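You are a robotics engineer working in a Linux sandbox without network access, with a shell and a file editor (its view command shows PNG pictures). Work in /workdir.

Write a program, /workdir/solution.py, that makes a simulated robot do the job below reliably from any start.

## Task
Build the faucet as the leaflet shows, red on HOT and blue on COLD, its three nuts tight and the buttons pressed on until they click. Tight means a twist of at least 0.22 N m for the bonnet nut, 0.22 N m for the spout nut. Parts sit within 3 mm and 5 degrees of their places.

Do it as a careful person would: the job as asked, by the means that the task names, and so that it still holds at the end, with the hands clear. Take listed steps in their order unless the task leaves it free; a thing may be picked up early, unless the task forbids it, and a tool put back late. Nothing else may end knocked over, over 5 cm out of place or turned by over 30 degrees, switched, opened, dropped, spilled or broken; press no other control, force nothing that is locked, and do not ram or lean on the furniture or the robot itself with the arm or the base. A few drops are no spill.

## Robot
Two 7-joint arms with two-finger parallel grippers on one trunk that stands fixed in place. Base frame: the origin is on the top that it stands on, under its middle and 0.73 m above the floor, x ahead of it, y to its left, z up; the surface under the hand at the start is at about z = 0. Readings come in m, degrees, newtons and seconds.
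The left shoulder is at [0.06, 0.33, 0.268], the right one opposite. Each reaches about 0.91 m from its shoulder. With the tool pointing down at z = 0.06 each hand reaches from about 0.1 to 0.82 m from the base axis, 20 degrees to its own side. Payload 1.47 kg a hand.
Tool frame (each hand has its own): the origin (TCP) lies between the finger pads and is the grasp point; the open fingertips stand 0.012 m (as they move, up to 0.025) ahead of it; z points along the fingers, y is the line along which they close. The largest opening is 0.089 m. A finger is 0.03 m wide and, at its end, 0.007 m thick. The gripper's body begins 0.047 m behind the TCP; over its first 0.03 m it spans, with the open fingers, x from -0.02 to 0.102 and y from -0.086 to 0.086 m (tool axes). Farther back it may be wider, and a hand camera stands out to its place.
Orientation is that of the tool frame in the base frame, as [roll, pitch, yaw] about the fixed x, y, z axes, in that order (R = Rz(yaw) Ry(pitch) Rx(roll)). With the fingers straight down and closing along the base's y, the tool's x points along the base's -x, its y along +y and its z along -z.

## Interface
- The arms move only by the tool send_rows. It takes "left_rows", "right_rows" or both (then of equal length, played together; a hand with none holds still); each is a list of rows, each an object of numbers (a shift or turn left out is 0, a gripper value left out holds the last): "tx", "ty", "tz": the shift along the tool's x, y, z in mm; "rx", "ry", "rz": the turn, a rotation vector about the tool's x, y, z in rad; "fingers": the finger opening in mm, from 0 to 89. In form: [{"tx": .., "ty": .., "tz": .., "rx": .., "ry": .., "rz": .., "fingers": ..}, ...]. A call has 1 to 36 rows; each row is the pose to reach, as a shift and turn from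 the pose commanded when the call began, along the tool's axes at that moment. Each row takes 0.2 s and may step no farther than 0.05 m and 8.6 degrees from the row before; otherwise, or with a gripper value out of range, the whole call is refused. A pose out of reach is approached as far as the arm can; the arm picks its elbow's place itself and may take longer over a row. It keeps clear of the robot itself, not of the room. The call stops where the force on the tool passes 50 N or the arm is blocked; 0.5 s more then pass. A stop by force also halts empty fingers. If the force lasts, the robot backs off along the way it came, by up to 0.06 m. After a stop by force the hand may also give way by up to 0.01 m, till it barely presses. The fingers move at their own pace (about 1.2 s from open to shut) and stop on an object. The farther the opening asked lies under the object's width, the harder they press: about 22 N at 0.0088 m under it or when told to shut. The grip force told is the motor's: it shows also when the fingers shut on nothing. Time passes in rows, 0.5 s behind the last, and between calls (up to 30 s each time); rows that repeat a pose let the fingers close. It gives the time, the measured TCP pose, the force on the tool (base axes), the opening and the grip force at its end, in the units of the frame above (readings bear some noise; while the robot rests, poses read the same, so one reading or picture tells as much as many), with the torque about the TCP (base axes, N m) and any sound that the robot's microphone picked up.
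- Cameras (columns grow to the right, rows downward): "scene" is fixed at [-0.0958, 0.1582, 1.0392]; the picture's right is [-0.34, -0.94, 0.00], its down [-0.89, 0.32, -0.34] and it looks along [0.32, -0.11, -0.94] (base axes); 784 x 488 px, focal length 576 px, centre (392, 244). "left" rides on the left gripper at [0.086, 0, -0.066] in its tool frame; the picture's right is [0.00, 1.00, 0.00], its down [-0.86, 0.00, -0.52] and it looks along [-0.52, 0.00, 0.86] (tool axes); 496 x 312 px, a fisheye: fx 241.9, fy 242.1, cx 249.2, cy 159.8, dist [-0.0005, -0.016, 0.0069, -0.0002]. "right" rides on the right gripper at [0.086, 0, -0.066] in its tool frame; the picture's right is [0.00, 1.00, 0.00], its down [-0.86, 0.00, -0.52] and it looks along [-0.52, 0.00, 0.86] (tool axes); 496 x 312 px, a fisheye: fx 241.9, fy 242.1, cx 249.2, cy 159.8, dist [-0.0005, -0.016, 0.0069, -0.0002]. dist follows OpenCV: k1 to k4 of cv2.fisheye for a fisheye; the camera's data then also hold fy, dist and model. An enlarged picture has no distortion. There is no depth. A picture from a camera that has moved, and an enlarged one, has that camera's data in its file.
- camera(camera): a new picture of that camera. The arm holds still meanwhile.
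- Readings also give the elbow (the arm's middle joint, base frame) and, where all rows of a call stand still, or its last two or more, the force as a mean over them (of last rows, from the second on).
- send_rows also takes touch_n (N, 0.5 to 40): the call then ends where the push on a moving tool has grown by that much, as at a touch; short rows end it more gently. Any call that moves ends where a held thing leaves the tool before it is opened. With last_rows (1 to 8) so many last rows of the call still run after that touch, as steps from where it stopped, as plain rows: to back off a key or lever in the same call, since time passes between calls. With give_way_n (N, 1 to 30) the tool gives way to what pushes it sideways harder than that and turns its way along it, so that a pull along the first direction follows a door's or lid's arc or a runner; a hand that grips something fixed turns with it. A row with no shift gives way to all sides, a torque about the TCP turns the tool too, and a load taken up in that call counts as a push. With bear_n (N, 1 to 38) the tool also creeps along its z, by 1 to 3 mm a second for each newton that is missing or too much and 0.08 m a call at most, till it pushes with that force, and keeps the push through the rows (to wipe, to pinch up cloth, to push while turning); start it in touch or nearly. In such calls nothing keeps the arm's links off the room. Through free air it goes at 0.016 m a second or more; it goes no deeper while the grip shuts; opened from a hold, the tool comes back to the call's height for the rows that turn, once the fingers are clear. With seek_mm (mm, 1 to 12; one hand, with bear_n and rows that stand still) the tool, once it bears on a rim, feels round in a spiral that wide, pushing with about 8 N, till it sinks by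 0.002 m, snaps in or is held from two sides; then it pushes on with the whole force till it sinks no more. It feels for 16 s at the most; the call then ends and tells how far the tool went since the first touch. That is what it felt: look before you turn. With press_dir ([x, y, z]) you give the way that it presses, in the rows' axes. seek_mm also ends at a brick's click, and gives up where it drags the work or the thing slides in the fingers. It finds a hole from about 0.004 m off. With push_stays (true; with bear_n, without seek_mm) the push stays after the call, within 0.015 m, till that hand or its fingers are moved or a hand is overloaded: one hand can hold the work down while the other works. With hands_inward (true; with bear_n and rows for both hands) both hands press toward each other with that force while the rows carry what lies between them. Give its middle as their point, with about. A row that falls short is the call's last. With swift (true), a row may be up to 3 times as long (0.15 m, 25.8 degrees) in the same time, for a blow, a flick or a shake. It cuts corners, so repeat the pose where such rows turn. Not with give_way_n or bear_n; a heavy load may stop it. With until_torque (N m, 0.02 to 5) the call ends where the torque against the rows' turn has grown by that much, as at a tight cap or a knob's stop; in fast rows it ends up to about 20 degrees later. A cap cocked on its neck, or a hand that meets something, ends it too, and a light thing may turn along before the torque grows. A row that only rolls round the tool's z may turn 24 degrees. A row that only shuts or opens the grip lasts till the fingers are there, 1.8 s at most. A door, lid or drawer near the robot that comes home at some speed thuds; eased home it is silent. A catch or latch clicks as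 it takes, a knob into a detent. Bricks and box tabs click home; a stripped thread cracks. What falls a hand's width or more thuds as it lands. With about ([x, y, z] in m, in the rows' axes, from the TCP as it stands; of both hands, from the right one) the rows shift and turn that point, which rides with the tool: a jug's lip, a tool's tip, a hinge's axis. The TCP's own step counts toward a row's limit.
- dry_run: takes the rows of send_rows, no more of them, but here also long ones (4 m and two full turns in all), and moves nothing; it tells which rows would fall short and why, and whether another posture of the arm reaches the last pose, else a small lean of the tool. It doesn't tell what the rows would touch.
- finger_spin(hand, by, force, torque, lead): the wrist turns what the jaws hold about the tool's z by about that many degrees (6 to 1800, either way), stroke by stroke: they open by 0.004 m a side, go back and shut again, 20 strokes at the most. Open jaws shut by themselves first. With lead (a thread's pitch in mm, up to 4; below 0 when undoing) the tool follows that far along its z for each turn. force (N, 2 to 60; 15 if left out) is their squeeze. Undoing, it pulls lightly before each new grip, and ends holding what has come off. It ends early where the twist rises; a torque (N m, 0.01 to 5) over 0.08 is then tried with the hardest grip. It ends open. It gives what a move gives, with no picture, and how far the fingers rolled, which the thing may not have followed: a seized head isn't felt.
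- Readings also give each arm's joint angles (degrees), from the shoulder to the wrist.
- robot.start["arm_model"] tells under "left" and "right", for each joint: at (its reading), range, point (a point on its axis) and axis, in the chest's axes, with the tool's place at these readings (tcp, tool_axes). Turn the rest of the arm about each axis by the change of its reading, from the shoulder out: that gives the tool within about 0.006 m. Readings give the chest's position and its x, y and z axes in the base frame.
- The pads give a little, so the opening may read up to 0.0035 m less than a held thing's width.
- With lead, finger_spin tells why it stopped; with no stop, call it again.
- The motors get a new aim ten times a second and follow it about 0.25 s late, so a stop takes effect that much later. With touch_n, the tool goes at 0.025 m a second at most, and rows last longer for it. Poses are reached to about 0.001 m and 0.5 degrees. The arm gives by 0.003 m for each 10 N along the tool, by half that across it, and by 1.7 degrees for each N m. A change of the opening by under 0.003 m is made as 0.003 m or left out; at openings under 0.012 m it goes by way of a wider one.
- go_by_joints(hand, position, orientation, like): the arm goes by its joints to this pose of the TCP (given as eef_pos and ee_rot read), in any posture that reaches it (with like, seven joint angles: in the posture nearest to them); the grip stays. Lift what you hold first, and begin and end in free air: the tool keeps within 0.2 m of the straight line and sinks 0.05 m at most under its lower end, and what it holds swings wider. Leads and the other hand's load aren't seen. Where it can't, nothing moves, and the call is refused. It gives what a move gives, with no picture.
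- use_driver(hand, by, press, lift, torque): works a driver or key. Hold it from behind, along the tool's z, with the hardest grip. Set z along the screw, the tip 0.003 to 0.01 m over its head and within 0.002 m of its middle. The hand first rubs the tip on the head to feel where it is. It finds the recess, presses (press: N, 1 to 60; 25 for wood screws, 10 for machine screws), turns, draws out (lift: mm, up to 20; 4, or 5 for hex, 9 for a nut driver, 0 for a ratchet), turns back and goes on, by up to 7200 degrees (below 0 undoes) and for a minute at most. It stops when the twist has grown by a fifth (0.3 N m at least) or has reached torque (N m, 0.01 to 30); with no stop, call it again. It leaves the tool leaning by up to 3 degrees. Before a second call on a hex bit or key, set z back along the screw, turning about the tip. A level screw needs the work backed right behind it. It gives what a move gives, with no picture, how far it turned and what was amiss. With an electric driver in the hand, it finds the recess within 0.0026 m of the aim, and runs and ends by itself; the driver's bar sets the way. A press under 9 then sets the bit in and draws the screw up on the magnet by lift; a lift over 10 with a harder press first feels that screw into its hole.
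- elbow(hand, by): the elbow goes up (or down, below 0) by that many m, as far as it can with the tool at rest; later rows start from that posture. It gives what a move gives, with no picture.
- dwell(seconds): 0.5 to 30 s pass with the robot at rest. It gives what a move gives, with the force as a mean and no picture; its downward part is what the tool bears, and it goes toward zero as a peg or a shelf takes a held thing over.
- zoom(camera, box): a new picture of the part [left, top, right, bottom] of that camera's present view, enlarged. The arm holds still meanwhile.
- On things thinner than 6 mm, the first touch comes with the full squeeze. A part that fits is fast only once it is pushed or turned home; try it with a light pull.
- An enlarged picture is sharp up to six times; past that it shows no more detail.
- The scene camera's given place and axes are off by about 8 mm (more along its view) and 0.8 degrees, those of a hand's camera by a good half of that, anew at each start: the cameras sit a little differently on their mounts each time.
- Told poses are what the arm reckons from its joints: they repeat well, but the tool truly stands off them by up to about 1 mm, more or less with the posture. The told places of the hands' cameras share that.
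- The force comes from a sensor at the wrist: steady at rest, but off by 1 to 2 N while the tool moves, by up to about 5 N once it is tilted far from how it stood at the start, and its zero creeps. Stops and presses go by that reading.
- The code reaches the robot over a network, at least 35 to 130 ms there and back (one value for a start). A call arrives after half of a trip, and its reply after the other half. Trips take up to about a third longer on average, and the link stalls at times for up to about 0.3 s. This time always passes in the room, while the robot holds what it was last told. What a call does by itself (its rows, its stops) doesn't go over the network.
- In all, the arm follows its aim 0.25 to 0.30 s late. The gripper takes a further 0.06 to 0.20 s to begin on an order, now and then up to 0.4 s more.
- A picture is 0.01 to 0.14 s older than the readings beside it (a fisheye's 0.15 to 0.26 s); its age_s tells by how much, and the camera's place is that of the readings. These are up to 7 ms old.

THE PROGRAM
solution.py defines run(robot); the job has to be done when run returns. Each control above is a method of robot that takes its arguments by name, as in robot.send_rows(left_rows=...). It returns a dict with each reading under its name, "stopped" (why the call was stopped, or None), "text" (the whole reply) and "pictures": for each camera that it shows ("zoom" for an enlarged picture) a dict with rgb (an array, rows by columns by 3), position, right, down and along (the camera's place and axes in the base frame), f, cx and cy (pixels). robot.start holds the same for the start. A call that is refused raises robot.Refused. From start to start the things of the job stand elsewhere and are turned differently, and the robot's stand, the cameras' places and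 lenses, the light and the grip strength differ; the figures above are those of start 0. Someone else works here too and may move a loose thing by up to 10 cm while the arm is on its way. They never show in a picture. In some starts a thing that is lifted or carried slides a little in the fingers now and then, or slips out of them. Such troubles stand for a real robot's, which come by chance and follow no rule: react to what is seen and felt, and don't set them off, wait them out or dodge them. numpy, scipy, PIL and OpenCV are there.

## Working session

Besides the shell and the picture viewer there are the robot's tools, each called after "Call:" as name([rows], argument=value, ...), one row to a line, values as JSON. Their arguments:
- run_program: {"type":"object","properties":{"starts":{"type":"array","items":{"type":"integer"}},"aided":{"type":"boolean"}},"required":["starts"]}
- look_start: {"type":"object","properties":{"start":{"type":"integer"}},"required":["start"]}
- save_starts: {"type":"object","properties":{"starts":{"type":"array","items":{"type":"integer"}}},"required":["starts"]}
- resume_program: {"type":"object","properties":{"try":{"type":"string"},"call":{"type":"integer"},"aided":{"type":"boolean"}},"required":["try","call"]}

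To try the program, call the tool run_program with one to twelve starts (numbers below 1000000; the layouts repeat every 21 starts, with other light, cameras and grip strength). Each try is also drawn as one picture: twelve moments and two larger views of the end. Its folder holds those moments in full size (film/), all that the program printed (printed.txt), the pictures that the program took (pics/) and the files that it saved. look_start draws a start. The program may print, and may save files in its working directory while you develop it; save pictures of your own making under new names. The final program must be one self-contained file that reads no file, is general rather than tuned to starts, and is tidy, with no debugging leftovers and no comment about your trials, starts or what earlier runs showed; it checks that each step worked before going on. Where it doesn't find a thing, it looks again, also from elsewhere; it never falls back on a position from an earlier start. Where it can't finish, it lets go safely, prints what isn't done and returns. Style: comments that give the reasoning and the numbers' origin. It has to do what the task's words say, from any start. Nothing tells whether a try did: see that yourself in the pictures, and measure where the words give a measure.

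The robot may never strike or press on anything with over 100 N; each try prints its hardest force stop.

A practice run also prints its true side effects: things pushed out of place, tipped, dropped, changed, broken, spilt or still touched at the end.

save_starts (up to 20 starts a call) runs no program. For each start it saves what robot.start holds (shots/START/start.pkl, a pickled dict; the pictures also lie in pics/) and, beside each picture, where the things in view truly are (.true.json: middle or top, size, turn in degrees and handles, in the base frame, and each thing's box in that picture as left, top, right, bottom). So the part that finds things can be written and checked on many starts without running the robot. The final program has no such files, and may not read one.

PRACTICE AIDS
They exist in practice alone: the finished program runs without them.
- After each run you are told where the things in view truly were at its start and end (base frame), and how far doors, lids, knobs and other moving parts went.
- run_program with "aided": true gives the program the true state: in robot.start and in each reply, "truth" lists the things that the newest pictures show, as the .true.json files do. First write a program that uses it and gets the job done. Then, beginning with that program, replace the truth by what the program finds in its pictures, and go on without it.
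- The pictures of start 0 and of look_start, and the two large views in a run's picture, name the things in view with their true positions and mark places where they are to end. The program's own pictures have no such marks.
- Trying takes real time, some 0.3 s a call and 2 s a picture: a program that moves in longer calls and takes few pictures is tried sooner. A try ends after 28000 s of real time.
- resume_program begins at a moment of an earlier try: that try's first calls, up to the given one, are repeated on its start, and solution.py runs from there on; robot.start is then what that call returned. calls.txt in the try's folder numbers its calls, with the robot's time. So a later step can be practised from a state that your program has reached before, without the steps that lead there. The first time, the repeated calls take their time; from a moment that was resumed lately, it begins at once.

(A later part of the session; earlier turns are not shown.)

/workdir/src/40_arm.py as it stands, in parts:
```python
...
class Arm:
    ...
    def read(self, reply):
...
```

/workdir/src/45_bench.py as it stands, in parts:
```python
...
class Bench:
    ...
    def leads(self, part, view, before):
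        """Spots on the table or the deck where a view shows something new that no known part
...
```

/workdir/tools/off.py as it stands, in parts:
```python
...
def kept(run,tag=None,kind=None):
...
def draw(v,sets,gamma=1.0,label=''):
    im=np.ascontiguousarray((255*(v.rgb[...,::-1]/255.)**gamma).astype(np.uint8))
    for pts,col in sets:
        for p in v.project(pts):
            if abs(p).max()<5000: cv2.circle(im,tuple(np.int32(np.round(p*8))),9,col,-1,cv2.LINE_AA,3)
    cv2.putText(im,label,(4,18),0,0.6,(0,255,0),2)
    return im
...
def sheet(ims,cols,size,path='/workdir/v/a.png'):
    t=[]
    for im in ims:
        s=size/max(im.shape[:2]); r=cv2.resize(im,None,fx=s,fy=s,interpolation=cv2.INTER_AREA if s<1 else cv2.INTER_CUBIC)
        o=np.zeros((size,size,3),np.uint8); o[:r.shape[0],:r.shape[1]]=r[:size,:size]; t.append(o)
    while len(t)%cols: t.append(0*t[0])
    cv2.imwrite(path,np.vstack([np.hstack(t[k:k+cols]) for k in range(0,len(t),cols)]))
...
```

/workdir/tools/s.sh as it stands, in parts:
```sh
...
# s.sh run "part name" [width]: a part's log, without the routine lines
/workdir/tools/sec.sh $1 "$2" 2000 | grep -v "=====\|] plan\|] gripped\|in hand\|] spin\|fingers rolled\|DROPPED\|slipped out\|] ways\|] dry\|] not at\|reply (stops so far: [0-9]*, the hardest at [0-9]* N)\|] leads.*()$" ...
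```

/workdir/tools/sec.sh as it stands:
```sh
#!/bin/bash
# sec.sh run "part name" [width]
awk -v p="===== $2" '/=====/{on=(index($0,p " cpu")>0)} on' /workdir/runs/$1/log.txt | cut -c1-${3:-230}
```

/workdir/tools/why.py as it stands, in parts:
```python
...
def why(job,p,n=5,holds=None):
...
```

Call:
run_program(starts=[106,107,108,109,110,111,112,113], aided=true)

```text
start 106: the program ran to its end; ended at 1222 s after 547 calls; force stops 0; side effects: none; picture: runs/041_start106/film.png
truly, at the start (base frame, m): cover plate middle [0.223, 0.018, 0.007], turned -76.0 degrees; valve seal middle [0.089, -0.14, 0.007], turned -86.0 degrees; hot cartridge middle [0.155, 0.223, 0.037], turned -104.0 degrees; valve shroud middle [0.259, -0.172, 0.025], turned -69.0 degrees; cross handle middle [0.389, 0.097, 0.008], turned -95.0 degrees; valve seal middle [0.148, -0.224, 0.007], turned -108.0 degrees; cold cartridge middle [0.179, 0.32, 0.037], turned -104.0 degrees; valve shroud middle [0.194, -0.311, 0.025], turned -105.0 degrees; cross handle middle [0.459, 0.294, 0.008], turned -32.0 degrees; spray diverter middle [0.167, 0.271, 0.022], turned -104.0 degrees; bearing ring middle [0.425, -0.289, 0.004], turned -70.0 degrees; swivel spout middle [0.377, 0.409, 0.056], turned -90.0 degrees; bonnet nut middle [0.262, 0.211, 0.009], turned -114.0 degrees; hot button middle [0.335, -0.24, 0.006], turned -83.0 degrees; bonnet nut middle [0.261, 0.275, 0.009], turned -85.0 degrees; cold button middle [0.4, -0.108, 0.006], turned -81.0 degrees
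truly, at the end (base frame, m): cover plate middle [0.31, 0.0, 0.07], turned -90.0 degrees; valve seal middle [0.31, -0.101, 0.08], turned -127.0 degrees; hot cartridge middle [0.31, 0.102, 0.119], turned -103.0 degrees; valve shroud middle [0.31, -0.102, 0.102], turned 64.0 degrees; cross handle middle [0.31, -0.102, 0.135], turned -90.0 degrees; valve seal middle [0.309, 0.102, 0.08], turned -120.0 degrees; cold cartridge middle [0.31, -0.102, 0.119], turned -159.0 degrees; valve shroud middle [0.309, 0.102, 0.102], turned -55.0 degrees; cross handle middle [0.31, 0.102, 0.135], turned -90.0 degrees; spray diverter middle [0.31, 0.0, 0.116], turned -132.0 degrees; bearing ring middle [0.31, 0.0, 0.081], turned -30.0 degrees; swivel spout middle [0.228, 0.003, 0.127], turned -92.0 degrees; bonnet nut middle [0.31, 0.102, 0.109], turned -143.0 degrees; hot button middle [0.31, 0.102, 0.149], turned -46.0 degrees; bonnet nut middle [0.31, -0.102, 0.109], turned -147.0 degrees; cold button middle [0.31, -0.102, 0.149], turned -64.0 degrees
Trouble with the hot seal: it slipped out of the fingers
Trouble with the spout nut: it slipped out of the fingers
The faucet is built.

start 107: the program ran to its end; ended at 1230 s after 524 calls; force stops 0; side effects: none; picture: runs/041_start107/film.png
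truly, at the start (base frame, m): cover plate middle [0.249, -0.087, 0.007], turned -119.0 degrees; valve seal middle [0.235, -0.245, 0.007], turned -82.0 degrees; hot cartridge middle [0.201, 0.153, 0.037], turned -105.0 degrees; valve shroud middle [0.295, -0.269, 0.025], turned -86.0 degrees; cross handle middle [0.403, 0.135, 0.008], turned -43.0 degrees; valve seal middle [0.167, -0.273, 0.007], turned -79.0 degrees; cold cartridge middle [0.226, 0.25, 0.037], turned -105.0 degrees; valve shroud middle [0.315, -0.372, 0.025], turned -114.0 degrees; cross handle middle [0.5, 0.163, 0.008], turned -69.0 degrees; spray diverter middle [0.213, 0.201, 0.022], turned -105.0 degrees; bearing ring middle [0.457, -0.365, 0.004], turned -78.0 degrees; swivel spout middle [0.28, 0.342, 0.056], turned -100.0 degrees; bonnet nut middle [0.306, 0.138, 0.009], turned -86.0 degrees; hot button middle [0.355, -0.31, 0.006], turned -124.0 degrees; bonnet nut middle [0.306, 0.24, 0.009], turned -74.0 degrees; cold button middle [0.413, -0.253, 0.006], turned -57.0 degrees
truly, at the end (base frame, m): cover plate middle [0.36, -0.05, 0.07], turned -90.0 degrees; valve seal middle [0.36, -0.151, 0.08], turned -43.0 degrees; hot cartridge middle [0.36, 0.052, 0.119], turned -104.0 degrees; valve shroud middle [0.36, 0.052, 0.102], turned -51.0 degrees; cross handle middle [0.36, -0.152, 0.135], turned -90.0 degrees; valve seal middle [0.36, 0.052, 0.08], turned -55.0 degrees; cold cartridge middle [0.36, -0.152, 0.119], turned -135.0 degrees; valve shroud middle [0.36, -0.152, 0.102], turned -54.0 degrees; cross handle middle [0.359, 0.051, 0.135], turned -90.0 degrees; spray diverter middle [0.36, -0.049, 0.116], turned -134.0 degrees; bearing ring middle [0.36, -0.05, 0.081],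 turned -34.0 degrees; swivel spout middle [0.278, -0.047, 0.127], turned -92.0 degrees; bonnet nut middle [0.36, -0.152, 0.109], turned -123.0 degrees; hot button middle [0.36, 0.052, 0.149], turned -75.0 degrees; bonnet nut middle [0.36, 0.052, 0.109], turned -61.0 degrees; cold button middle [0.36, -0.152, 0.149], turned 3.0 degrees
Trouble with the spout: the fingers did not close on it
Trouble with the cold handle: the fingers met something on their way to it
The faucet is built.

start 108: the program ran to its end; ended at 1140 s after 490 calls; force stops 0; side effects: none; picture: runs/041_start108/film.png
truly, at the start (base frame, m): cover plate middle [0.221, -0.075, 0.007], turned -110.0 degrees; valve seal middle [0.108, -0.133, 0.007], turned -126.0 degrees; hot cartridge middle [0.191, 0.173, 0.037], turned -107.0 degrees; valve shroud middle [0.333, -0.265, 0.025], turned -87.0 degrees; cross handle middle [0.448, 0.072, 0.008], turned -36.0 degrees; valve seal middle [0.194, -0.295, 0.007], turned -91.0 degrees; cold cartridge middle [0.22, 0.269, 0.037], turned -107.0 degrees; valve shroud middle [0.327, -0.346, 0.025], turned -71.0 degrees; cross handle middle [0.429, 0.238, 0.008], turned -71.0 degrees; spray diverter middle [0.205, 0.221, 0.022], turned -107.0 degrees; bearing ring middle [0.525, -0.343, 0.004], turned -73.0 degrees; swivel spout middle [0.382, 0.363, 0.056], turned -77.0 degrees; bonnet nut middle [0.312, 0.159, 0.009], turned -73.0 degrees; hot button middle [0.464, -0.251, 0.006], turned -119.0 degrees; bonnet nut middle [0.304, 0.241, 0.009], turned -69.0 degrees; cold button middle [0.404, -0.219, 0.006], turned -83.0 degrees
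truly, at the end (base frame, m): cover plate middle [0.36, -0.051, 0.07], turned -90.0 degrees; valve seal middle [0.36, -0.153, 0.08], turned -152.0 degrees; hot cartridge middle [0.36, 0.052, 0.119], turned -106.0 degrees; valve shroud middle [0.36, 0.053, 0.102], turned -46.0 degrees; cross handle middle [0.36, -0.153, 0.135], turned -91.0 degrees; valve seal middle [0.36, 0.053, 0.08], turned -62.0 degrees; cold cartridge middle [0.36, -0.152, 0.119], turned -147.0 degrees; valve shroud middle [0.36, -0.152, 0.102], turned -25.0 degrees; cross handle middle [0.361, 0.052, 0.135], turned -92.0 degrees; spray diverter middle [0.359, -0.05, 0.116], turned -138.0 degrees; bearing ring middle [0.36, -0.05, 0.081], turned -30.0 degrees; swivel spout middle [0.278, -0.049, 0.127], turned -91.0 degrees; bonnet nut middle [0.36, -0.152, 0.109], turned -118.0 degrees; hot button middle [0.36, 0.052, 0.151], turned -80.0 degrees; bonnet nut middle [0.36, 0.052, 0.109], turned -107.0 degrees; cold button middle [0.36, -0.152, 0.149], turned 53.0 degrees
Trouble with the plate: the fingers did not close on it
The faucet is built.

start 109: the program ran to its end; ended at 1060 s after 462 calls; force stops 0; side effects: none; picture: runs/041_start109/film.png
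truly, at the start (base frame, m): cover plate middle [0.157, -0.025, 0.007], turned -73.0 degrees; valve seal middle [0.194, -0.207, 0.007], turned -128.0 degrees; hot cartridge middle [0.162, 0.202, 0.037], turned -95.0 degrees; valve shroud middle [0.251, -0.209, 0.025], turned -89.0 degrees; cross handle middle [0.406, 0.173, 0.008], turned -70.0 degrees; valve seal middle [0.145, -0.225, 0.007], turned -85.0 degrees; cold cartridge middle [0.17, 0.302, 0.037], turned -95.0 degrees; valve shroud middle [0.277, -0.311, 0.025], turned -101.0 degrees; cross handle middle [0.406, 0.284, 0.008], turned -20.0 degrees; spray diverter middle [0.166, 0.252, 0.022], turned -95.0 degrees; bearing ring middle [0.413, -0.201, 0.004], turned -119.0 degrees; swivel spout middle [0.27, 0.39, 0.056], turned -90.0 degrees; bonnet nut middle [0.237, 0.2, 0.009], turned -105.0 degrees; hot button middle [0.424, -0.266, 0.006], turned -106.0 degrees; bonnet nut middle [0.257, 0.298, 0.009], turned -93.0 degrees; cold button middle [0.4, -0.104, 0.006], turned -118.0 degrees
truly, at the end (base frame, m): cover plate middle [0.31, 0.001, 0.07], turned -90.0 degrees; valve seal middle [0.31, 0.102, 0.08], turned -88.0 degrees; hot cartridge middle [0.31, 0.102, 0.119], turned -95.0 degrees; valve shroud middle [0.31, -0.102, 0.102], turned -74.0 degrees; cross handle middle [0.31, -0.102, 0.135], turned -179.0 degrees; valve seal middle [0.311, -0.101, 0.08], turned -89.0 degrees; cold cartridge middle [0.31, -0.102, 0.119], turned -140.0 degrees; valve shroud middle [0.31, 0.101, 0.102], turned -46.0 degrees; cross handle middle [0.31, 0.102, 0.135], turned -91.0 degrees; spray diverter middle [0.31, 0.0, 0.116], turned -126.0 degrees; bearing ring middle [0.31, 0.0, 0.081], turned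 -46.0 degrees; swivel spout middle [0.228, 0.002, 0.127], turned -91.0 degrees; bonnet nut middle [0.31, -0.102, 0.109], turned -151.0 degrees; hot button middle [0.31, 0.102, 0.149], turned -56.0 degrees; bonnet nut middle [0.31, 0.102, 0.109], turned -140.0 degrees; cold button middle [0.31, -0.102, 0.149], turned -72.0 degrees
The faucet is built.

start 110: the program ran to its end; ended at 1224 s after 528 calls; force stops 0; side effects: none; picture: runs/041_start110/film.png
truly, at the start (base frame, m): cover plate middle [0.212, 0.02, 0.007], turned -75.0 degrees; valve seal middle [0.061, -0.081, 0.007], turned -87.0 degrees; hot cartridge middle [0.164, 0.206, 0.037], turned -116.0 degrees; valve shroud middle [0.261, -0.208, 0.025], turned -79.0 degrees; cross handle middle [0.382, 0.133, 0.008], turned -44.0 degrees; valve seal middle [0.056, -0.137, 0.007], turned -123.0 degrees; cold cartridge middle [0.207, 0.296, 0.037], turned -116.0 degrees; valve shroud middle [0.265, -0.331, 0.025], turned -89.0 degrees; cross handle middle [0.41, 0.304, 0.008], turned -23.0 degrees; spray diverter middle [0.185, 0.251, 0.022], turned -116.0 degrees; bearing ring middle [0.405, -0.259, 0.004], turned -116.0 degrees; swivel spout middle [0.375, 0.421, 0.056], turned -75.0 degrees; bonnet nut middle [0.276, 0.207, 0.009], turned -88.0 degrees; hot button middle [0.321, -0.326, 0.006], turned -74.0 degrees; bonnet nut middle [0.279, 0.267, 0.009], turned -90.0 degrees; cold button middle [0.337, -0.174, 0.006], turned -126.0 degrees
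truly, at the end (base frame, m): cover plate middle [0.31, 0.0, 0.07], turned -90.0 degrees; valve seal middle [0.31, -0.103, 0.08], turned -30.0 degrees; hot cartridge middle [0.31, 0.102, 0.119], turned -115.0 degrees; valve shroud middle [0.31, -0.102, 0.102], turned -64.0 degrees; cross handle middle [0.31, -0.102, 0.135], turned -89.0 degrees; valve seal middle [0.309, 0.102, 0.08], turned -36.0 degrees; cold cartridge middle [0.31, -0.102, 0.119], turned -161.0 degrees; valve shroud middle [0.31, 0.102, 0.102], turned -29.0 degrees; cross handle middle [0.31, 0.101, 0.135], turned -92.0 degrees; spray diverter middle [0.31, 0.0, 0.116], turned -133.0 degrees; bearing ring middle [0.31, 0.0, 0.081], turned -118.0 degrees; swivel spout middle [0.227, 0.001, 0.127], turned -91.0 degrees; bonnet nut middle [0.31, -0.102, 0.109], turned -138.0 degrees; hot button middle [0.31, 0.102, 0.149], turned -15.0 degrees; bonnet nut middle [0.31, 0.102, 0.109], turned -134.0 degrees; cold button middle [0.31, -0.102, 0.149], turned -2.0 degrees
Trouble with the hot seal: the fingers did not close on it
Trouble with the spout nut: it does not sit right
The faucet is built.

start 111: the program ran to its end; ended at 1150 s after 495 calls; force stops 0; side effects: none; picture: runs/041_start111/film.png
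truly, at the start (base frame, m): cover plate middle [0.21, -0.071, 0.007], turned -117.0 degrees; valve seal middle [0.25, -0.239, 0.007], turned -106.0 degrees; hot cartridge middle [0.185, 0.166, 0.037], turned -120.0 degrees; valve shroud middle [0.34, -0.247, 0.025], turned -116.0 degrees; cross handle middle [0.459, 0.16, 0.008], turned -89.0 degrees; valve seal middle [0.206, -0.228, 0.007], turned -112.0 degrees; cold cartridge middle [0.236, 0.252, 0.037], turned -120.0 degrees; valve shroud middle [0.336, -0.36, 0.025], turned -72.0 degrees; cross handle middle [0.487, 0.251, 0.008], turned -22.0 degrees; spray diverter middle [0.211, 0.209, 0.022], turned -120.0 degrees; bearing ring middle [0.461, -0.372, 0.004], turned -100.0 degrees; swivel spout middle [0.37, 0.384, 0.056], turned -90.0 degrees; bonnet nut middle [0.319, 0.167, 0.009], turned -104.0 degrees; hot button middle [0.484, -0.288, 0.006], turned -96.0 degrees; bonnet nut middle [0.311, 0.265, 0.009], turned -82.0 degrees; cold button middle [0.483, -0.229, 0.006], turned -114.0 degrees
truly, at the end (base frame, m): cover plate middle [0.36, -0.049, 0.07], turned -90.0 degrees; valve seal middle [0.361, 0.052, 0.08], turned -48.0 degrees; hot cartridge middle [0.36, 0.052, 0.119], turned -110.0 degrees; valve shroud middle [0.36, 0.052, 0.102], turned -11.0 degrees; cross handle middle [0.359, 0.052, 0.135], turned -89.0 degrees; valve seal middle [0.359, -0.152, 0.08], turned -123.0 degrees; cold cartridge middle [0.36, -0.153, 0.119], turned -155.0 degrees; valve shroud middle [0.36, -0.152, 0.102], turned -27.0 degrees; cross handle middle [0.36, -0.152, 0.135], turned -91.0 degrees; spray diverter middle [0.36, -0.05, 0.116], turned -135.0 degrees; bearing ring middle [0.36, -0.05, 0.081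], turned -59.0 degrees; swivel spout middle [0.277, -0.049, 0.127], turned -91.0 degrees; bonnet nut middle [0.36, -0.152, 0.109], turned -149.0 degrees; hot button middle [0.36, 0.052, 0.149], turned -111.0 degrees; bonnet nut middle [0.36, 0.052, 0.109], turned -127.0 degrees; cold button middle [0.36, -0.153, 0.149], turned -129.0 degrees
Trouble with the hot handle: it slipped out of the fingers
Trouble with the hot handle: it slipped out of the fingers
The faucet is built.

start 112: the program ran to its end; ended at 1111 s after 470 calls; force stops 0; side effects: none; picture: runs/041_start112/film.png
truly, at the start (base frame, m): cover plate middle [0.23, -0.071, 0.007], turned -78.0 degrees; valve seal middle [0.198, -0.271, 0.007], turned -120.0 degrees; hot cartridge middle [0.154, 0.104, 0.037], turned -97.0 degrees; valve shroud middle [0.318, -0.258, 0.025], turned -86.0 degrees; cross handle middle [0.459, 0.07, 0.008], turned -55.0 degrees; valve seal middle [0.135, -0.203, 0.007], turned -126.0 degrees; cold cartridge middle [0.165, 0.204, 0.037], turned -97.0 degrees; valve shroud middle [0.245, -0.367, 0.025], turned -102.0 degrees; cross handle middle [0.401, 0.226, 0.008], turned -30.0 degrees; spray diverter middle [0.159, 0.154, 0.022], turned -97.0 degrees; bearing ring middle [0.58, -0.278, 0.004], turned -93.0 degrees; swivel spout middle [0.327, 0.331, 0.056], turned -90.0 degrees; bonnet nut middle [0.26, 0.159, 0.009], turned -121.0 degrees; hot button middle [0.33, -0.354, 0.006], turned -65.0 degrees; bonnet nut middle [0.323, 0.215, 0.009], turned -89.0 degrees; cold button middle [0.427, -0.199, 0.006], turned -103.0 degrees
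truly, at the end (base frame, m): cover plate middle [0.36, -0.051, 0.07], turned -90.0 degrees; valve seal middle [0.359, 0.052, 0.08], turned -102.0 degrees; hot cartridge middle [0.36, 0.052, 0.119], turned -82.0 degrees; valve shroud middle [0.361, 0.052, 0.102], turned -51.0 degrees; cross handle middle [0.36, 0.051, 0.135], turned 0.0 degrees; valve seal middle [0.361, -0.152, 0.08], turned -161.0 degrees; cold cartridge middle [0.36, -0.152, 0.119], turned -107.0 degrees; valve shroud middle [0.36, -0.152, 0.102], turned -42.0 degrees; cross handle middle [0.359, -0.153, 0.135], turned -90.0 degrees; spray diverter middle [0.36, -0.05, 0.116], turned -91.0 degrees; bearing ring middle [0.36, -0.051, 0.081], turned 11.0 degrees; swivel spout middle [0.278, -0.047, 0.127], turned -93.0 degrees; bonnet nut middle [0.36, -0.152, 0.109], turned -161.0 degrees; hot button middle [0.36, 0.052, 0.149], turned -11.0 degrees; bonnet nut middle [0.36, 0.052, 0.109], turned -129.0 degrees; cold button middle [0.36, -0.152, 0.149], turned -28.0 degrees
The faucet is built.

start 113: the program ran to its end; ended at 1684 s after 1204 calls; force stops 0; side effects: none; picture: runs/041_start113/film.png
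truly, at the start (base frame, m): cover plate middle [0.165, -0.016, 0.007], turned -110.0 degrees; valve seal middle [0.228, -0.232, 0.007], turned -67.0 degrees; hot cartridge middle [0.182, 0.181, 0.037], turned -100.0 degrees; valve shroud middle [0.287, -0.22, 0.025], turned -74.0 degrees; cross handle middle [0.383, 0.18, 0.008], turned -80.0 degrees; valve seal middle [0.146, -0.282, 0.007], turned -88.0 degrees; cold cartridge middle [0.198, 0.28, 0.037], turned -100.0 degrees; valve shroud middle [0.236, -0.33, 0.025], turned -64.0 degrees; cross handle middle [0.44, 0.273, 0.008], turned -46.0 degrees; spray diverter middle [0.19, 0.231, 0.022], turned -100.0 degrees; bearing ring middle [0.405, -0.223, 0.004], turned -99.0 degrees; swivel spout middle [0.274, 0.4, 0.056], turned -81.0 degrees; bonnet nut middle [0.266, 0.204, 0.009], turned -95.0 degrees; hot button middle [0.302, -0.279, 0.006], turned -116.0 degrees; bonnet nut middle [0.264, 0.292, 0.009], turned -103.0 degrees; cold button middle [0.35, -0.255, 0.006], turned -99.0 degrees
truly, at the end (base frame, m): cover plate middle [0.311, -0.001, 0.07], turned -90.0 degrees; valve seal middle [0.228, -0.232, 0.007], turned -67.0 degrees; hot cartridge middle [0.182, 0.181, 0.037], turned -100.0 degrees; valve shroud middle [0.287, -0.22, 0.025], turned -74.0 degrees; cross handle middle [0.383, 0.18, 0.008], turned -80.0 degrees; valve seal middle [0.31, 0.102, 0.111], turned -41.0 degrees; cold cartridge middle [0.198, 0.28, 0.037], turned -100.0 degrees; valve shroud middle [0.236, -0.33, 0.025], turned -64.0 degrees; cross handle middle [0.44, 0.273, 0.008], turned -46.0 degrees; spray diverter middle [0.31, 0.0, 0.116], turned -127.0 degrees; bearing ring middle [0.405, -0.223, 0.004], turned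 -99.0 degrees; swivel spout middle [0.274, 0.4, 0.056], turned -81.0 degrees; bonnet nut middle [0.266, 0.204, 0.009], turned -95.0 degrees; hot button middle [0.302, -0.279, 0.006], turned -116.0 degrees; bonnet nut middle [0.264, 0.292, 0.009], turned -103.0 degrees; cold button middle [0.35, -0.255, 0.006], turned -99.0 degrees
Trouble with the hot seal: it slipped out of the fingers
Trouble with the hot seal: the fingers did not close on it
Trouble with the hot seal: it slipped out of the fingers
Trouble with the hot seal: the fingers did not close on it
Trouble with the hot seal: the fingers did not close on it
Trouble with the hot seal: it found no way there; nothing moved
Trouble with the hot seal: it found no way there; nothing moved
Trouble with the hot seal: it found no way there; nothing moved
Trouble with the hot seal: it found no way there; nothing moved
Trouble with the hot seal: it found no way there; nothing moved
Giving up: 10 attempts at the hot seal have failed
Not done: hot seal, cold seal, hot cartridge, cold cartridge, ring, hot bonnet nut, cold bonnet nut, spout, hot shroud, cold shroud, spout nut, hot handle, cold handle, hot button, cold button
```

```bash
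cd /workdir; tools/sec.sh 041_start113 "hot seal" 2000 | grep -v "elbow\|leads\|not at\|=====\|] dry" | sed -E 's/^\[([0-9]*) [0-9]*s\]/\1/; s/  */ /g; s/\. / /g; s/\.\]/]/g; s/\.00([^0-9])/\1/g; s/\[ /[/g; s/ hot seal//; s/\(\[ ?228[^)]*\)//' | cut -c1-190 | head -70
```

```text
148 plan right ([174.2 -231.2 90.4] 60 -40 -0) end 0 pitch 40 6
151 look 0.83 [148.1 -278 0.4] off [2.3 2.5 0.4] yaw 0 0.00
154 gripped 15.60 22.80 [0 0 0.2]
155 outward [0.6 0.3 4.3] [26.8 -10.3 22.2 167.5 -4.9 61.4 -8.8]
159 in hand 0.51 shift [-0.1 1.4 -0.4] gap 15.20 TRUE shift [-2.7 -0.5 2.9] tilt 0
161 lowered [0.9 1.9 106.8] force [1.8 3.9 7.1] (69.86 -39.80 0.08) TRUE shift [-4.6 -0.6 3.5] tilt 13
162 reply (the right tool went since the first touch: [0.0026, 0.0015, -0.0021] stopped in row 2 (right hand): the held thing left the tool)
162 DROPPED [314.3 106.6 104.6] ([317.5 115.6 138.8] 69.81 -39.60 -0.25)
163 PRINT Trouble with the: it slipped out of the fingers
166 bore 0.83 0.61 ( ([310 102 111] 97 -74 38))
175 inspect [310.6 103.4 77 ] 0.73 -> 0.76 [310.7 103.4 110.7] tilt 36.55 ( ([310 102 111] 97 -74 38))
180 plan left ([331.6 157 187.6] 34.91 -30.71 -20.46) end 0 pitch 0.43 21
183 look 0.92 [310.9 101.6 105.5] off [1.8 2 0.4] yaw 99.13 100.26
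186 gripped 0 16.70 [3.9 1 7.8]
188 short [3.9 0.4 4.1] [6.6 -22.1 3.1 150.4 40.4 67.3 22.5]
189 PRINT Trouble with the: the fingers did not close on it
192 bore 0.89 1 ( ([310 102 111] 98 -70 60))
201 inspect [310.9 101.7 77 ] 0.61 -> 0.44 [311.9 100.7 111.2] tilt 38.66 ( ([310 102 111] 98 -70 60))
204 inspect [310.9 101.7 77 ] 0.29 -> 0.39 [311.2 100.9 111.2] tilt 33.13 ( ([310 102 111] 98 -70 60))
213 inspect [311.9 100.7 99.8] 0.61 -> 0.69 [310.9 101.8 111.2] tilt 60.11 ( ([310 102 111] 98 -70 60))
215 plan left ([318.8 164.8 188.4] -75.26 31.32 -14.89) end 0 pitch 27.08 9
218 look 0.87 [311.2 96.5 108 ] off [0.1 0.8 0.3] yaw 175 175.45
221 gripped 15.20 22.50 [0.4 2.3 4.8]
222 reply (stopped in row 3 (left hand): the held thing left the tool)
222 DROPPED [310.1 96.3 120.2] ([310.9 125 143.8] -75.83 31.29 -14.67)
224 PRINT Trouble with the: it slipped out of the fingers
228 bore 0.92 1 ( ([310 102 111] 96 -61 75))
237 inspect [310.9 101.7 77 ] 0.67 -> 0.63 [310.6 102.1 110.7] tilt 73.82 ( ([310 102 111] 96 -61 75))
240 inspect [310.9 101.7 77 ] 0.32 -> 0.65 [310.5 101.9 111.5] tilt 73.23 ( ([310 102 111] 96 -61 75))
249 inspect [310.5 101.9 100.4] 0.70 -> 0.66 [310.8 102.1 111.3] tilt 75.03 ( ([310 102 111] 96 -61 75))
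252 inspect [310.5 101.9 100.4] 0.52 -> 0.65 [310.3 101.9 110.6] tilt 75.67 ( ([310 102 111] 96 -61 75))
321 inspect [310.9 58 77 ] 0.25 -> 0.31 [315.5 107.4 100.6] tilt 18.70 ( ([310 102 111] 96 -61 75))
343 inspect [353.4 187.2 0 ] 0.28 -> 0.04 [383.6 181.2 10.6] tilt 8.33 ( ([310 102 111] 96 -61 75))
352 inspect [286 90 0] 0.45 -> 0.16 [268.9 99.4 72.5] tilt 62.50 ( ([310 102 111] 96 -61 75))
374 unwind right [-174.3 -34.1 -43.2 162.8 -48.1 68.6 -30.9]
376 unwound [-58.2 -12.4 -1.7 105 -0.4 87.5 -90 ]
409 inspect [323.6 127.7 70 ] 0.28 -> 0.61 [310.3 103.1 111.3] tilt 75.11 ( ([310 102 111] 96 -61 75))
419 inspect [310.3 103.1 100.3] 0.64 -> 0.57 [310.5 102.8 111.2] tilt 74.21 ( ([310 102 111] 96 -61 75))
422 inspect [310.3 103.1 100.3] 0.34 -> 0.56 [310.4 102.8 111.2] tilt 74.78 ( ([310 102 111] 96 -61 75))
458 unwind left [-175.4 -101.8 -59.9 158.9 -43.2 127.6 56.3]
460 unwound [-57.8 -12.4 -1.8 105 -0.5 87.4 -89.4]
463 unwind left [-57.9 -12.4 -1.9 104.8 -0.5 87.5 -89.5]
465 unwound [164.4 -37.2 5.2 124.3 3.3 92.9 18.5]
478 unwind left [140.2 -43.6 -4 165 -7.6 83.2 -9.5]
480 unwound [-56.8 -12.5 -2.9 105.2 -0.5 87.4 -89.5]
496 unwind right [34.9 4.5 39.2 131.8 21.2 32.4 -63 ]
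498 unwound [-57 -12.4 -2.6 105.1 -0.3 87.3 -89.6]
529 inspect [290.8 117.2 70 ] 0.60 -> 0.65 [310.4 101.5 111.5] tilt 73.72 ( ([310 102 111] 96 -61 75))
538 inspect [310.4 101.5 100.5] 0.47 -> 0.34 [308.3 101.2 108.4] tilt 37.55 ( ([310 102 111] 96 -61 75))
539 plan left ([352.4 159.6 182.1] 51.82 -39.99 -1.84) end 0 pitch 33.71 5
542 look 0.81 [308.5 99.7 109.7] off [2.2 3.5 0.1] yaw -38.67 -37.57
545 gripped 0 16.70 [0.7 4.2 5.1]
547 PRINT Trouble with the: the fingers did not close on it
550 bore 1 1 ( ([310 102 111] 97 -51 80))
560 inspect [310.9 101.7 77 ] 0.63 -> 0.72 [310.2 102 111.5] tilt 79.20 ( ([310 102 111] 97 -51 80))
569 inspect [310.2 102 100.8] 0.63 -> 0.70 [311.4 102.3 110.8] tilt 79.84 ( ([310 102 111] 97 -51 80))
572 inspect [310.2 102 100.8] 0.62 -> 0.76 [311.1 102.1 110.8] tilt 81.04 ( ([310 102 111] 97 -51 80))
573 plan left ([349.6 162.5 182 ] 56.95 -40 -0) end 0 pitch 39.20 4
576 look 0.80 [308.8 99.3 110.2] off [2.3 3.1 0 ] yaw 147 146.95
579 gripped 0 17.40 [0.3 4.1 5.1]
581 PRINT Trouble with the: the fingers did not close on it
584 bore 1 1 ( ([310 102 111] 97 -41 84))
593 inspect [310.9 101.7 77 ] 0.51 -> 0.39 [311.9 96.6 113.6] tilt 50.84 ( ([310 102 111] 97 -41 84))
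596 inspect [310.9 101.7 77 ] 0.40 -> 0.21 [303.6 153.1 67.7] tilt 89.34 ( ([310 102 111] 97 -41 84))
644 unwind left [4 -22.5 -50.8 104.4 -17.2 90.3 -74.7]
646 PRINT Trouble with the: it found no way there; nothing moved
649 bore 1 1 ( ([310 102 111] 97 -41 84))
659 inspect [310.9 101.7 77 ] 0.46 -> 0.40 [312.1 100.5 111.9] tilt 52.60 ( ([310 102 111] 97 -41 84))
662 inspect [310.9 101.7 77 ] 0.41 -> 0.39 [313.5 100.8 114 ] tilt 12.95 ( ([310 102 111] 97 -41 84))
671 inspect [313.5 100.8 105.1] 0.61 -> 0.72 [309.9 101.7 111.3] tilt 82.93 ( ([310 102 111] 97 -41 84))
```

```bash
cd /workdir && cat > tools/t56.py <<'E'
exec(open('/workdir/tools/why.py').read().split("if __name__")[0])
K=[k for k in kept('041_start113') if k[1] in('hot seal','seal')]
ims=[draw(k[2],[],0.7,k[0][8:]) for k in K if k[0].split(':')[1] in ('159','166','175','183','213','237','572')]
sheet(ims[:10],5,300)
E
python3 tools/t56.py; grep "^\[64[3-6] " runs/041_start113/log.txt | cut -c1-400; grep -h "seal" runs/041*/log.txt runs/03[5-9]*/log.txt runs/040*/log.txt | grep "] lowered\|] plan" | sed -E 's/^\[[0-9]* [0-9]*s\] //; s/  */ /g; s/(hot|cold) seal //' | awk '/^plan/{p=$0; sub(/.*pitch /,"",p); sub(/\..*/,"",p)} /^lowered/{s=$0; sub(/lowered /,"",s); sub(/force.*TRUE shift/,"",s); print p, s}' | tr '\n' '|' | cut -c1-3500
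```

```text
[643 911s] dry left hand would fall short: row 20, 21, 22, 23, 24, 25, 26, 27, 28, 29, 30, 31, 32, 33, 34, 35, 36 (row 20: the arm would meet the other arm; short by 0.022 m and 2.0 degrees; another posture of the arm reaches the last pose) [  4.  -22.5 -50.8 104.4 -17.2  90.3 -74.7] (([264.3 685.2 372.4] -30.10 0.00 0.00) ([447.1 518.9 329.9] -59.11 0.00 0.00) ([507.2 266.6 287.4] -88.13 0.00 0.0
[644 911s] dry right hand would fall short: row 24, 25, 26, 27, 28, 29, 30, 31, 32, 33, 34, 35, 36 (row 24: the arm would meet the robot's body; short by 0.016 m and 173.0 degrees; another posture of the arm reaches the last pose) [-12.3 -17.2 -39.6 105.1 -10.9  88.2 -80.1] (([ 264.3 -684.8  371.9] 29.80 0.00 0.00) ([  99.2 -718.9  339.9] -1.28 0.00 0.00) ([ -57.5 -683.3  307.9] -32.36 0.00 0.00) 
[644 911s] unwind left [  4.  -22.5 -50.8 104.4 -17.2  90.3 -74.7]
[646 914s] PRINT Trouble with the hot seal: it found no way there; nothing moved
[646 914s] ===== hot seal cpu 234.65
32 [ 1.2 2.1 105.4]  [-2.8 0.5 1. ] tilt 5|16 [ 0.2 0.5 102.5]  [-1.6 0.6 -0.1] tilt 1|32 [ 0.9 0.9 102.5]  [-0.9 -1.8 -0. ] tilt 2|16 [ 0.8 0.6 101.7]  [-0.8 -1.1 -0.1] tilt 1|32 [ -0.7 0.8 103.1]  [-1.1 0.4 0.8] tilt 1|16 [ 0.2 0.6 102.4]  [-0.1 0.5 -0.6] tilt 2|16 [ 0.6 -0.2 102.4]  [-1.6 0.7 0.8] tilt 0|32 [ 0.6 -0.3 101.9]  [-1.3 0.2 0.7] tilt 1|8 [ -0.4 0.7 103. ]  [1. 1.6 0.1] tilt 0|32 [ 0.3 1.2 102.3]  [-0.2 0.8 0.5] tilt 1|16 [ -0.2 0.6 102.5]  [-1.8 -0.5 1.1] tilt 1|16 [ 0.5 0.5 102.5]  [-1.2 -0.5 -0.2] tilt 0|24 [ 0.9 -0.3 102.2]  [-0.6 1.2 0.5] tilt 1|24 [ 0.4 -0.2 102.2]  [-1. 1.2 -0.4] tilt 0|40 [ 0.9 1.9 106.8]  [-4.6 -0.6 3.5] tilt 13|40 [ -0.2 1.1 106.2]  [-2.3 0.6 0.9] tilt 1|40 [ 1.2 2. 102.6]  [-2.1 0.3 1.2] tilt 0|16 [ 0.4 0.3 101.9]  [-1.3 0.6 0.3] tilt 1|16 [ 0.3 -0.2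 103. ]  [0.8 1.2 0.2] tilt 2|24 [ 0.3 0.3 103. ]  [-0.5 0.6 0.2] tilt 2|8 [ -0.4 -0.1 106.8]  [ 0.3 0.4 -0.3] tilt 1|8 [ -1.4 0.6 103.5]  [ 0.2 0.3 -0.5] tilt 2|16 [ 0.2 0.2 102.6]  [-0.9 -0.9 0.8] tilt 1|24 [ 0.2 0.2 103.2]  [-0.4 0.1 -0.7] tilt 2|16 [ -0.2 -0.4 103.1]  [ 0.3 -0.4 -0. ] tilt 2|32 [ 0.5 0.1 102.5]  [-0.3 -1.6 -0.4] tilt 1|16 [ 0.7 0.6 102.4]  [-0.3 -1.6 -0.5] tilt 1|32 [ 0.7 0.5 102.6]  [-2.2 0.9 0.9] tilt 0|24 [ -0.2 -0.2 102. ]  [-0.4 -1.2 0.2] tilt 1|24 [ 0. 0.7 101.6]  [-1.9 -1.1 0.4] tilt 1|24 [ 0.4 0.3 102.2]  [-1. -1.3 0.6] tilt 1|32 [ 0.4 0.7 102.1]  [-2.6 -0.7 1.7] tilt 1|24 [ 0.6 -0.3 102.9]  [-1.9 -0. 0.7] tilt 2|16 [ -0.5 0.3 102.1]  [-0.3 0.2 0.2] tilt 1|32 [ 0.4 0. 102.8]  [-0.9 -0.1 0.3] tilt 2|0 [ -0.1 -0. 101.8]  [-0.6 0.7 -0.2] tilt 1|16 [ 0.3 0.5 101.7]  [-0.8 1.3 0.9] tilt 2|89 [ 0.5 -0.3 101.8]  [0.6 0.4 0.8] tilt 175|32 [ 0.4 0.1 103.4]  [1.2 0.2 0.1] tilt 1|16 [ 0.7 -0.2 102.2]  [-1.7 -0.8 0.6] tilt 1|
```

View /workdir/v/a.png

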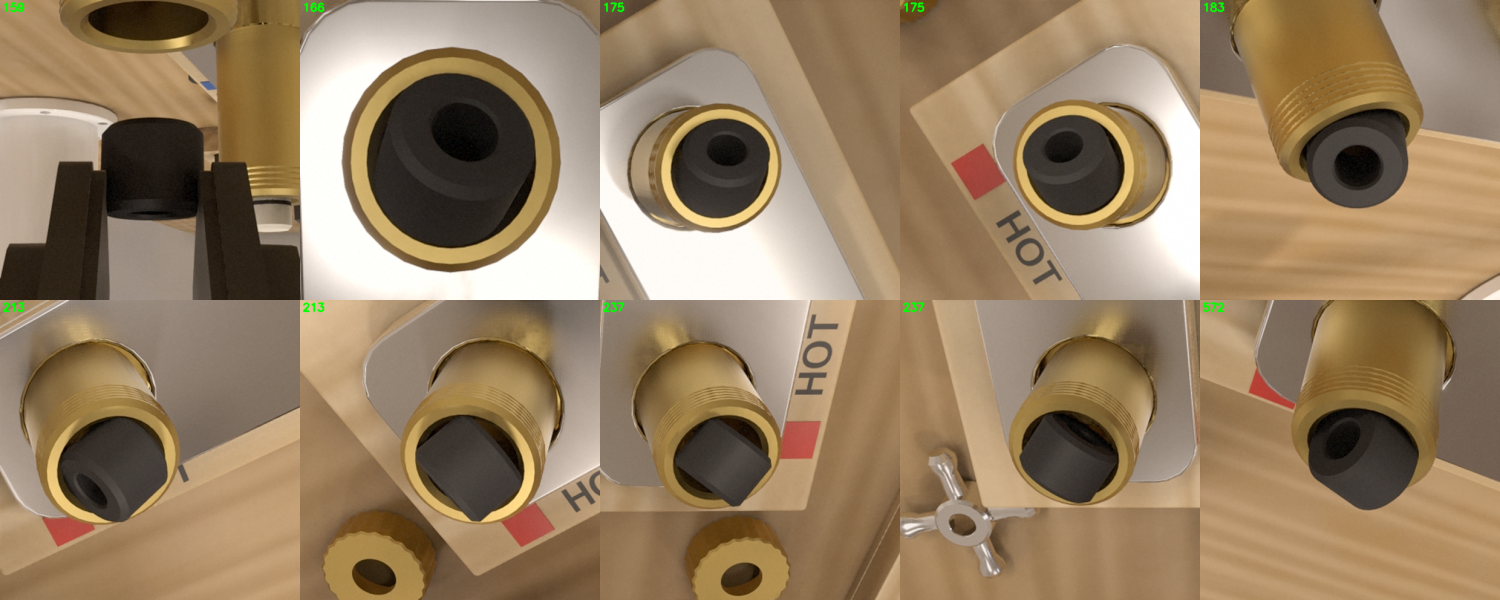

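```bash
cd /workdir && cat > tools/q.sh <<'E'
#!/bin/bash
# q.sh run "part name" [width]: a part's log, compact
/workdir/tools/sec.sh $1 "$2" 2000 | grep -v "elbow\|leads.*()$\|not at\|=====\|] dry\|fingers rolled\|] spin\|slipped out\|unw" | sed -E 's/^\[([0-9]*) [0-9]*s\]/\1/; s/  */ /g; s/\. / /g; s/\.\]/]/g; s/\.00([^0-9])/\1/g; s/\[ /[/g; s/([0-9]{2})\.[0-9]+/\1/g; s/ \]/]/g; s/\(0(\.0[0-9])? \[[^]]*\]\) ?//g' | sed "s/ $2//" | cut -c1-${3:-150}
E
chmod +x tools/q.sh; for a in "107 spout" "107 cold handle" "108 plate" "110 hot seal" "110 spout nut" "111 hot handle" "106 hot seal" "106 spout nut"; do echo "--- $a"; tools/q.sh 041_start${a%% *} "${a#* }" | grep -v "leads\|in hand\|on post\|bore" | head -16; done
```

```text
--- 107 spout
306 plan left ([365 240 174] 92 0 0) end 0 pitch 0 8
309 look 0.52 [360 327 14] off [-0.7 0.4 -0] yaw -97 -87
312 gripped 0 20 [0.9 -0.7 -0.1]
314 PRINT Trouble with the: the fingers did not close on it
323 inspect [350 244 0] 0.60 -> 0.58 [279 339 58] tilt 1.62 (([280 342 56] 14 -100 0))
333 inspect [279 339 18] 0.57 -> 0.57 [269 343 35] tilt 158 (([280 342 56] 14 -100 0))
335 plan left ([289 338 168] -11 -6.38 -0.15) end 0 pitch 8 3
338 look 0.60 [362 327 18] off [-0.5 4 -0.1] yaw 170 168
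341 gripped 17 27 [1.8 0.4 -0.5]
348 lowered [1.8 0.3 86] force [-0.3 0.2 1.7] (1.98 -6.80 0.40) TRUE shift [-0.9 -0.4 2.8] tilt 2
355 pressed 1.81 [1.4 -0.1 0]
--- 107 cold handle
441 plan left ([414 135 103] 6.31 0 0) end None pitch 0 4
444 look 0.64 [402 134 -0.2] off [-1.3 -0.2 -0.2] yaw 47 51
446 met [0.1 -0.2 17] [-0.2 0.4 1.5]
447 PRINT Trouble with the: the fingers met something on their way to it
456 inspect [402 134 0] 0.53 -> 0.70 [402 134 7.6] tilt 2.49 (([403 135 8] 0 -43 0) ([359 51 135] 127 -90 0))
458 slide left ([409 137 43] 200 48 0) [67 18 0]
461 look 0.68 [402 135 -0.1] off [0.6 0.7 -0.1] yaw 46 46
465 slid 0 [67 18 -1] [0.1 -1.1 3.3]
468 plan left ([470 153 103] -88 0 0) end 0 pitch 0 54
471 look 0.66 [469 153 -0.1] off [-0.9 -0.8 -0.1] yaw 46 46
474 gripped 42 26 [1.2 -0.6 -0.2]
480 lowered [0.4 -0.2 127] force [1 -0.7 0.8] (-134 -0.10 0) TRUE shift [-1.3 0.5 0.3] tilt 0
--- 108 plate
110 plan left ([220 -75 99] -110 0 0) end 0 pitch 0 3
113 look 0.69 [221 -74 -0.2] off [0.6 1.1 -0.2] yaw 69 69
116 gripped 14 2 [-0.4 0 0]
118 PRINT Trouble with the: the fingers did not close on it
127 inspect [221 -74 0] 0.81 -> 0.92 [269 -141 3.9] tilt 2.50 (([269 -142 7] 0 -116 0))
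132 slide right ([272 -144 42] 140 -22 0) [-60 35 0]
135 look 0.57 [268 -141 0] off [-0.3 0.3 0] yaw 63 63
139 slid 10 [-68 40 -5.1] [0.5 -0.5 0.4]
143 plan right ([208 -106 99] 63 0 0) end 0 pitch 0 3
146 look 0.66 [210 -109 0] off [1.3 -3.2 0] yaw 57 63
149 gripped 54 28 [0.4 -0.1 0.1]
156 lowered [0 -0 62] force [0.5 -0.2 -0.1] (90 -0.10 -0.10) TRUE shift [-1.5 0.7 -0.2] tilt 0
--- 110 hot seal
171 plan right ([64 -120 103] 60 -16 0) end 0 pitch 16 15
174 look 0.85 [55 -135 0.6] off [-0.1 1.4 0.6] yaw 0 0.00
177 gripped 0 22 [-0.5 0.3 0.1]
179 PRINT Trouble with the: the fingers did not close on it
189 inspect [55 -135 0] 0.85 -> 0.88 [-6.5 -118 7.5] tilt 0.21 (([61 -81 7] 0 -87 0) ([-6 -119 7] 0 -131 0))
190 plan right ([-13 -112 103] -44 8 0) end 0 pitch 8 14
193 look 0.98 [-6.3 -119 0.7] off [0.2 -0.5 0.7] yaw 0.27 0.27
196 gripped 16 27 [-0.4 0.2 0]
204 lowered [-0.4 0.7 103] force [-0.5 -0.5 2.2] (45 8 -0.10) TRUE shift [1 1.6 0.1] tilt 0
--- 110 spout nut
403 plan right ([408 -194 110] -30 0 0) end 0 pitch 0 46
406 look 0.78 [407 -194 0.5] off [-0.6 0.2 0.5] yaw 0 0.00
409 gripped 36 28 [-0.4 0.7 0.5]
415 lowered [0.2 -0 123] force [-0.5 -0.1 -0.1] (45 -0.10 -0.20) 
426 spout yaw -3 (([228 4 127] 85 -93 0)) 180
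433 PRINT Trouble with the: it does not sit right
446 spout yaw -1 (([227 1 127] 85 -91 0)) 180
--- 111 hot handle
372 plan right ([458 158 103] 45 0 0) end 0 pitch 0 53
375 look 0.67 [459 159 -0.1] off [0.9 1 -0.1] yaw 0.90 0.27
378 gripped 43 27 [-0.4 -0.2 -0.7]
379 reply (stopped in row 5 (right hand): the held thing left the tool)
379 DROPPED [459 159 30] ([459 159 56] 46 0.20 -0)
390 inspect [459 159 0] 0.61 -> 0.67 [448 148 5.8] tilt 3.15 (([448 149 8] 0 -95 0) ([487 251 8] 0 -22 0))
391 plan right ([448 148 103] 38 0 0) end 0 pitch 0 48
394 look 0.61 [448 148 -0.2] off [-0 -0.1 -0.2] yaw 83 83
397 gripped 43 27 [-0.2 0 -0.8]
398 reply (stopped in row 5 (right hand): the held thing left the tool)
398 DROPPED [448 147 30] ([448 148 56] 38 0.40 0)
409 inspect [448 147 0] 0.50 -> 0.66 [444 144 7.8] tilt 1.08 (([444 144 8] 0 -95 0) ([487 251 8] 0 -22 0))
410 plan right ([444 144 103] 39 0 0) end 0 pitch 0 42
413 look 0.69 [443 143 -0.3] off [-0.3 -0.1 -0.3] yaw 85 84
416 gripped 43 27 [-0.6 -0.3 -0.5]
422 lowered [-1.3 -0.6 139] force [0 1.2 0] (45 -0.50 0.20) TRUE shift [-0.5 -0.6 -3.8] tilt 12
--- 106 hot seal
160 plan right ([170 -186 96] 60 -32 -0) end 0 pitch 32 8
163 look 0.82 [148 -221 0.2] off [0.6 3.9 0.2] yaw 0 0.00
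166 gripped 16 28 [-0.3 1.1 0]
173 lowered [1.2 2.1 105] force [0.6 3.4 7.1] (65 -31 -0.45) TRUE shift [-2.8 0.5 1] tilt 5
174 reply (the right tool went since the first touch: [-0.0006, 0.0013, -0.0007] stopped in row 2 (right hand): the held thing left the tool)
174 DROPPED [310 106 102] ([312 112 137] 65 -31 -0.36)
--- 106 spout nut
382 plan right ([436 -214 110] 30 0 0) end 0 pitch 0 51
385 look 0.72 [435 -215 0.3] off [-1.3 -0.4 0.3] yaw 0 0.00
388 gripped 36 28 [-0.3 0.3 0.8]
391 reply (stopped in row 6 (right hand): the held thing left the tool)
391 DROPPED [396 -110 85] ([396 -109 117] 45 0.20 -0.20)
405 inspect [451 -212 0] 0.79 -> 0.73 [451 -211 11] tilt 178 ()
406 plan right ([451 -211 110] 59 0 0) end 1 pitch 0 49
409 look 0.71 [451 -210 21] off [-0 0.1 -0.1] yaw -0.02 -0.02
412 gripped 36 26 [-0.1 0.5 0.3]
418 meet ([330 -24 280] 0 -0 90) ([329 18 280] -90 90 -0) 0
425 met 0.74 off [-0.4 -1.7 -1] 1.23 
428 felt -0.11 10 [0.3 -0.2 -0.3] [-0.1 0.4 -0.5]
429 gripped 36 27 [0.5 0.3 -0.2]
430 passed [0.5 0.3 -0.2] [-0.2 0.3 -0.1]
440 lowered [0.4 -0.1 123] force [0.8 0.8 -0.4] (-130 -0.20 0.10) 
451 spout yaw -2 (([228 3 127] 85 -92 0)) 180
```

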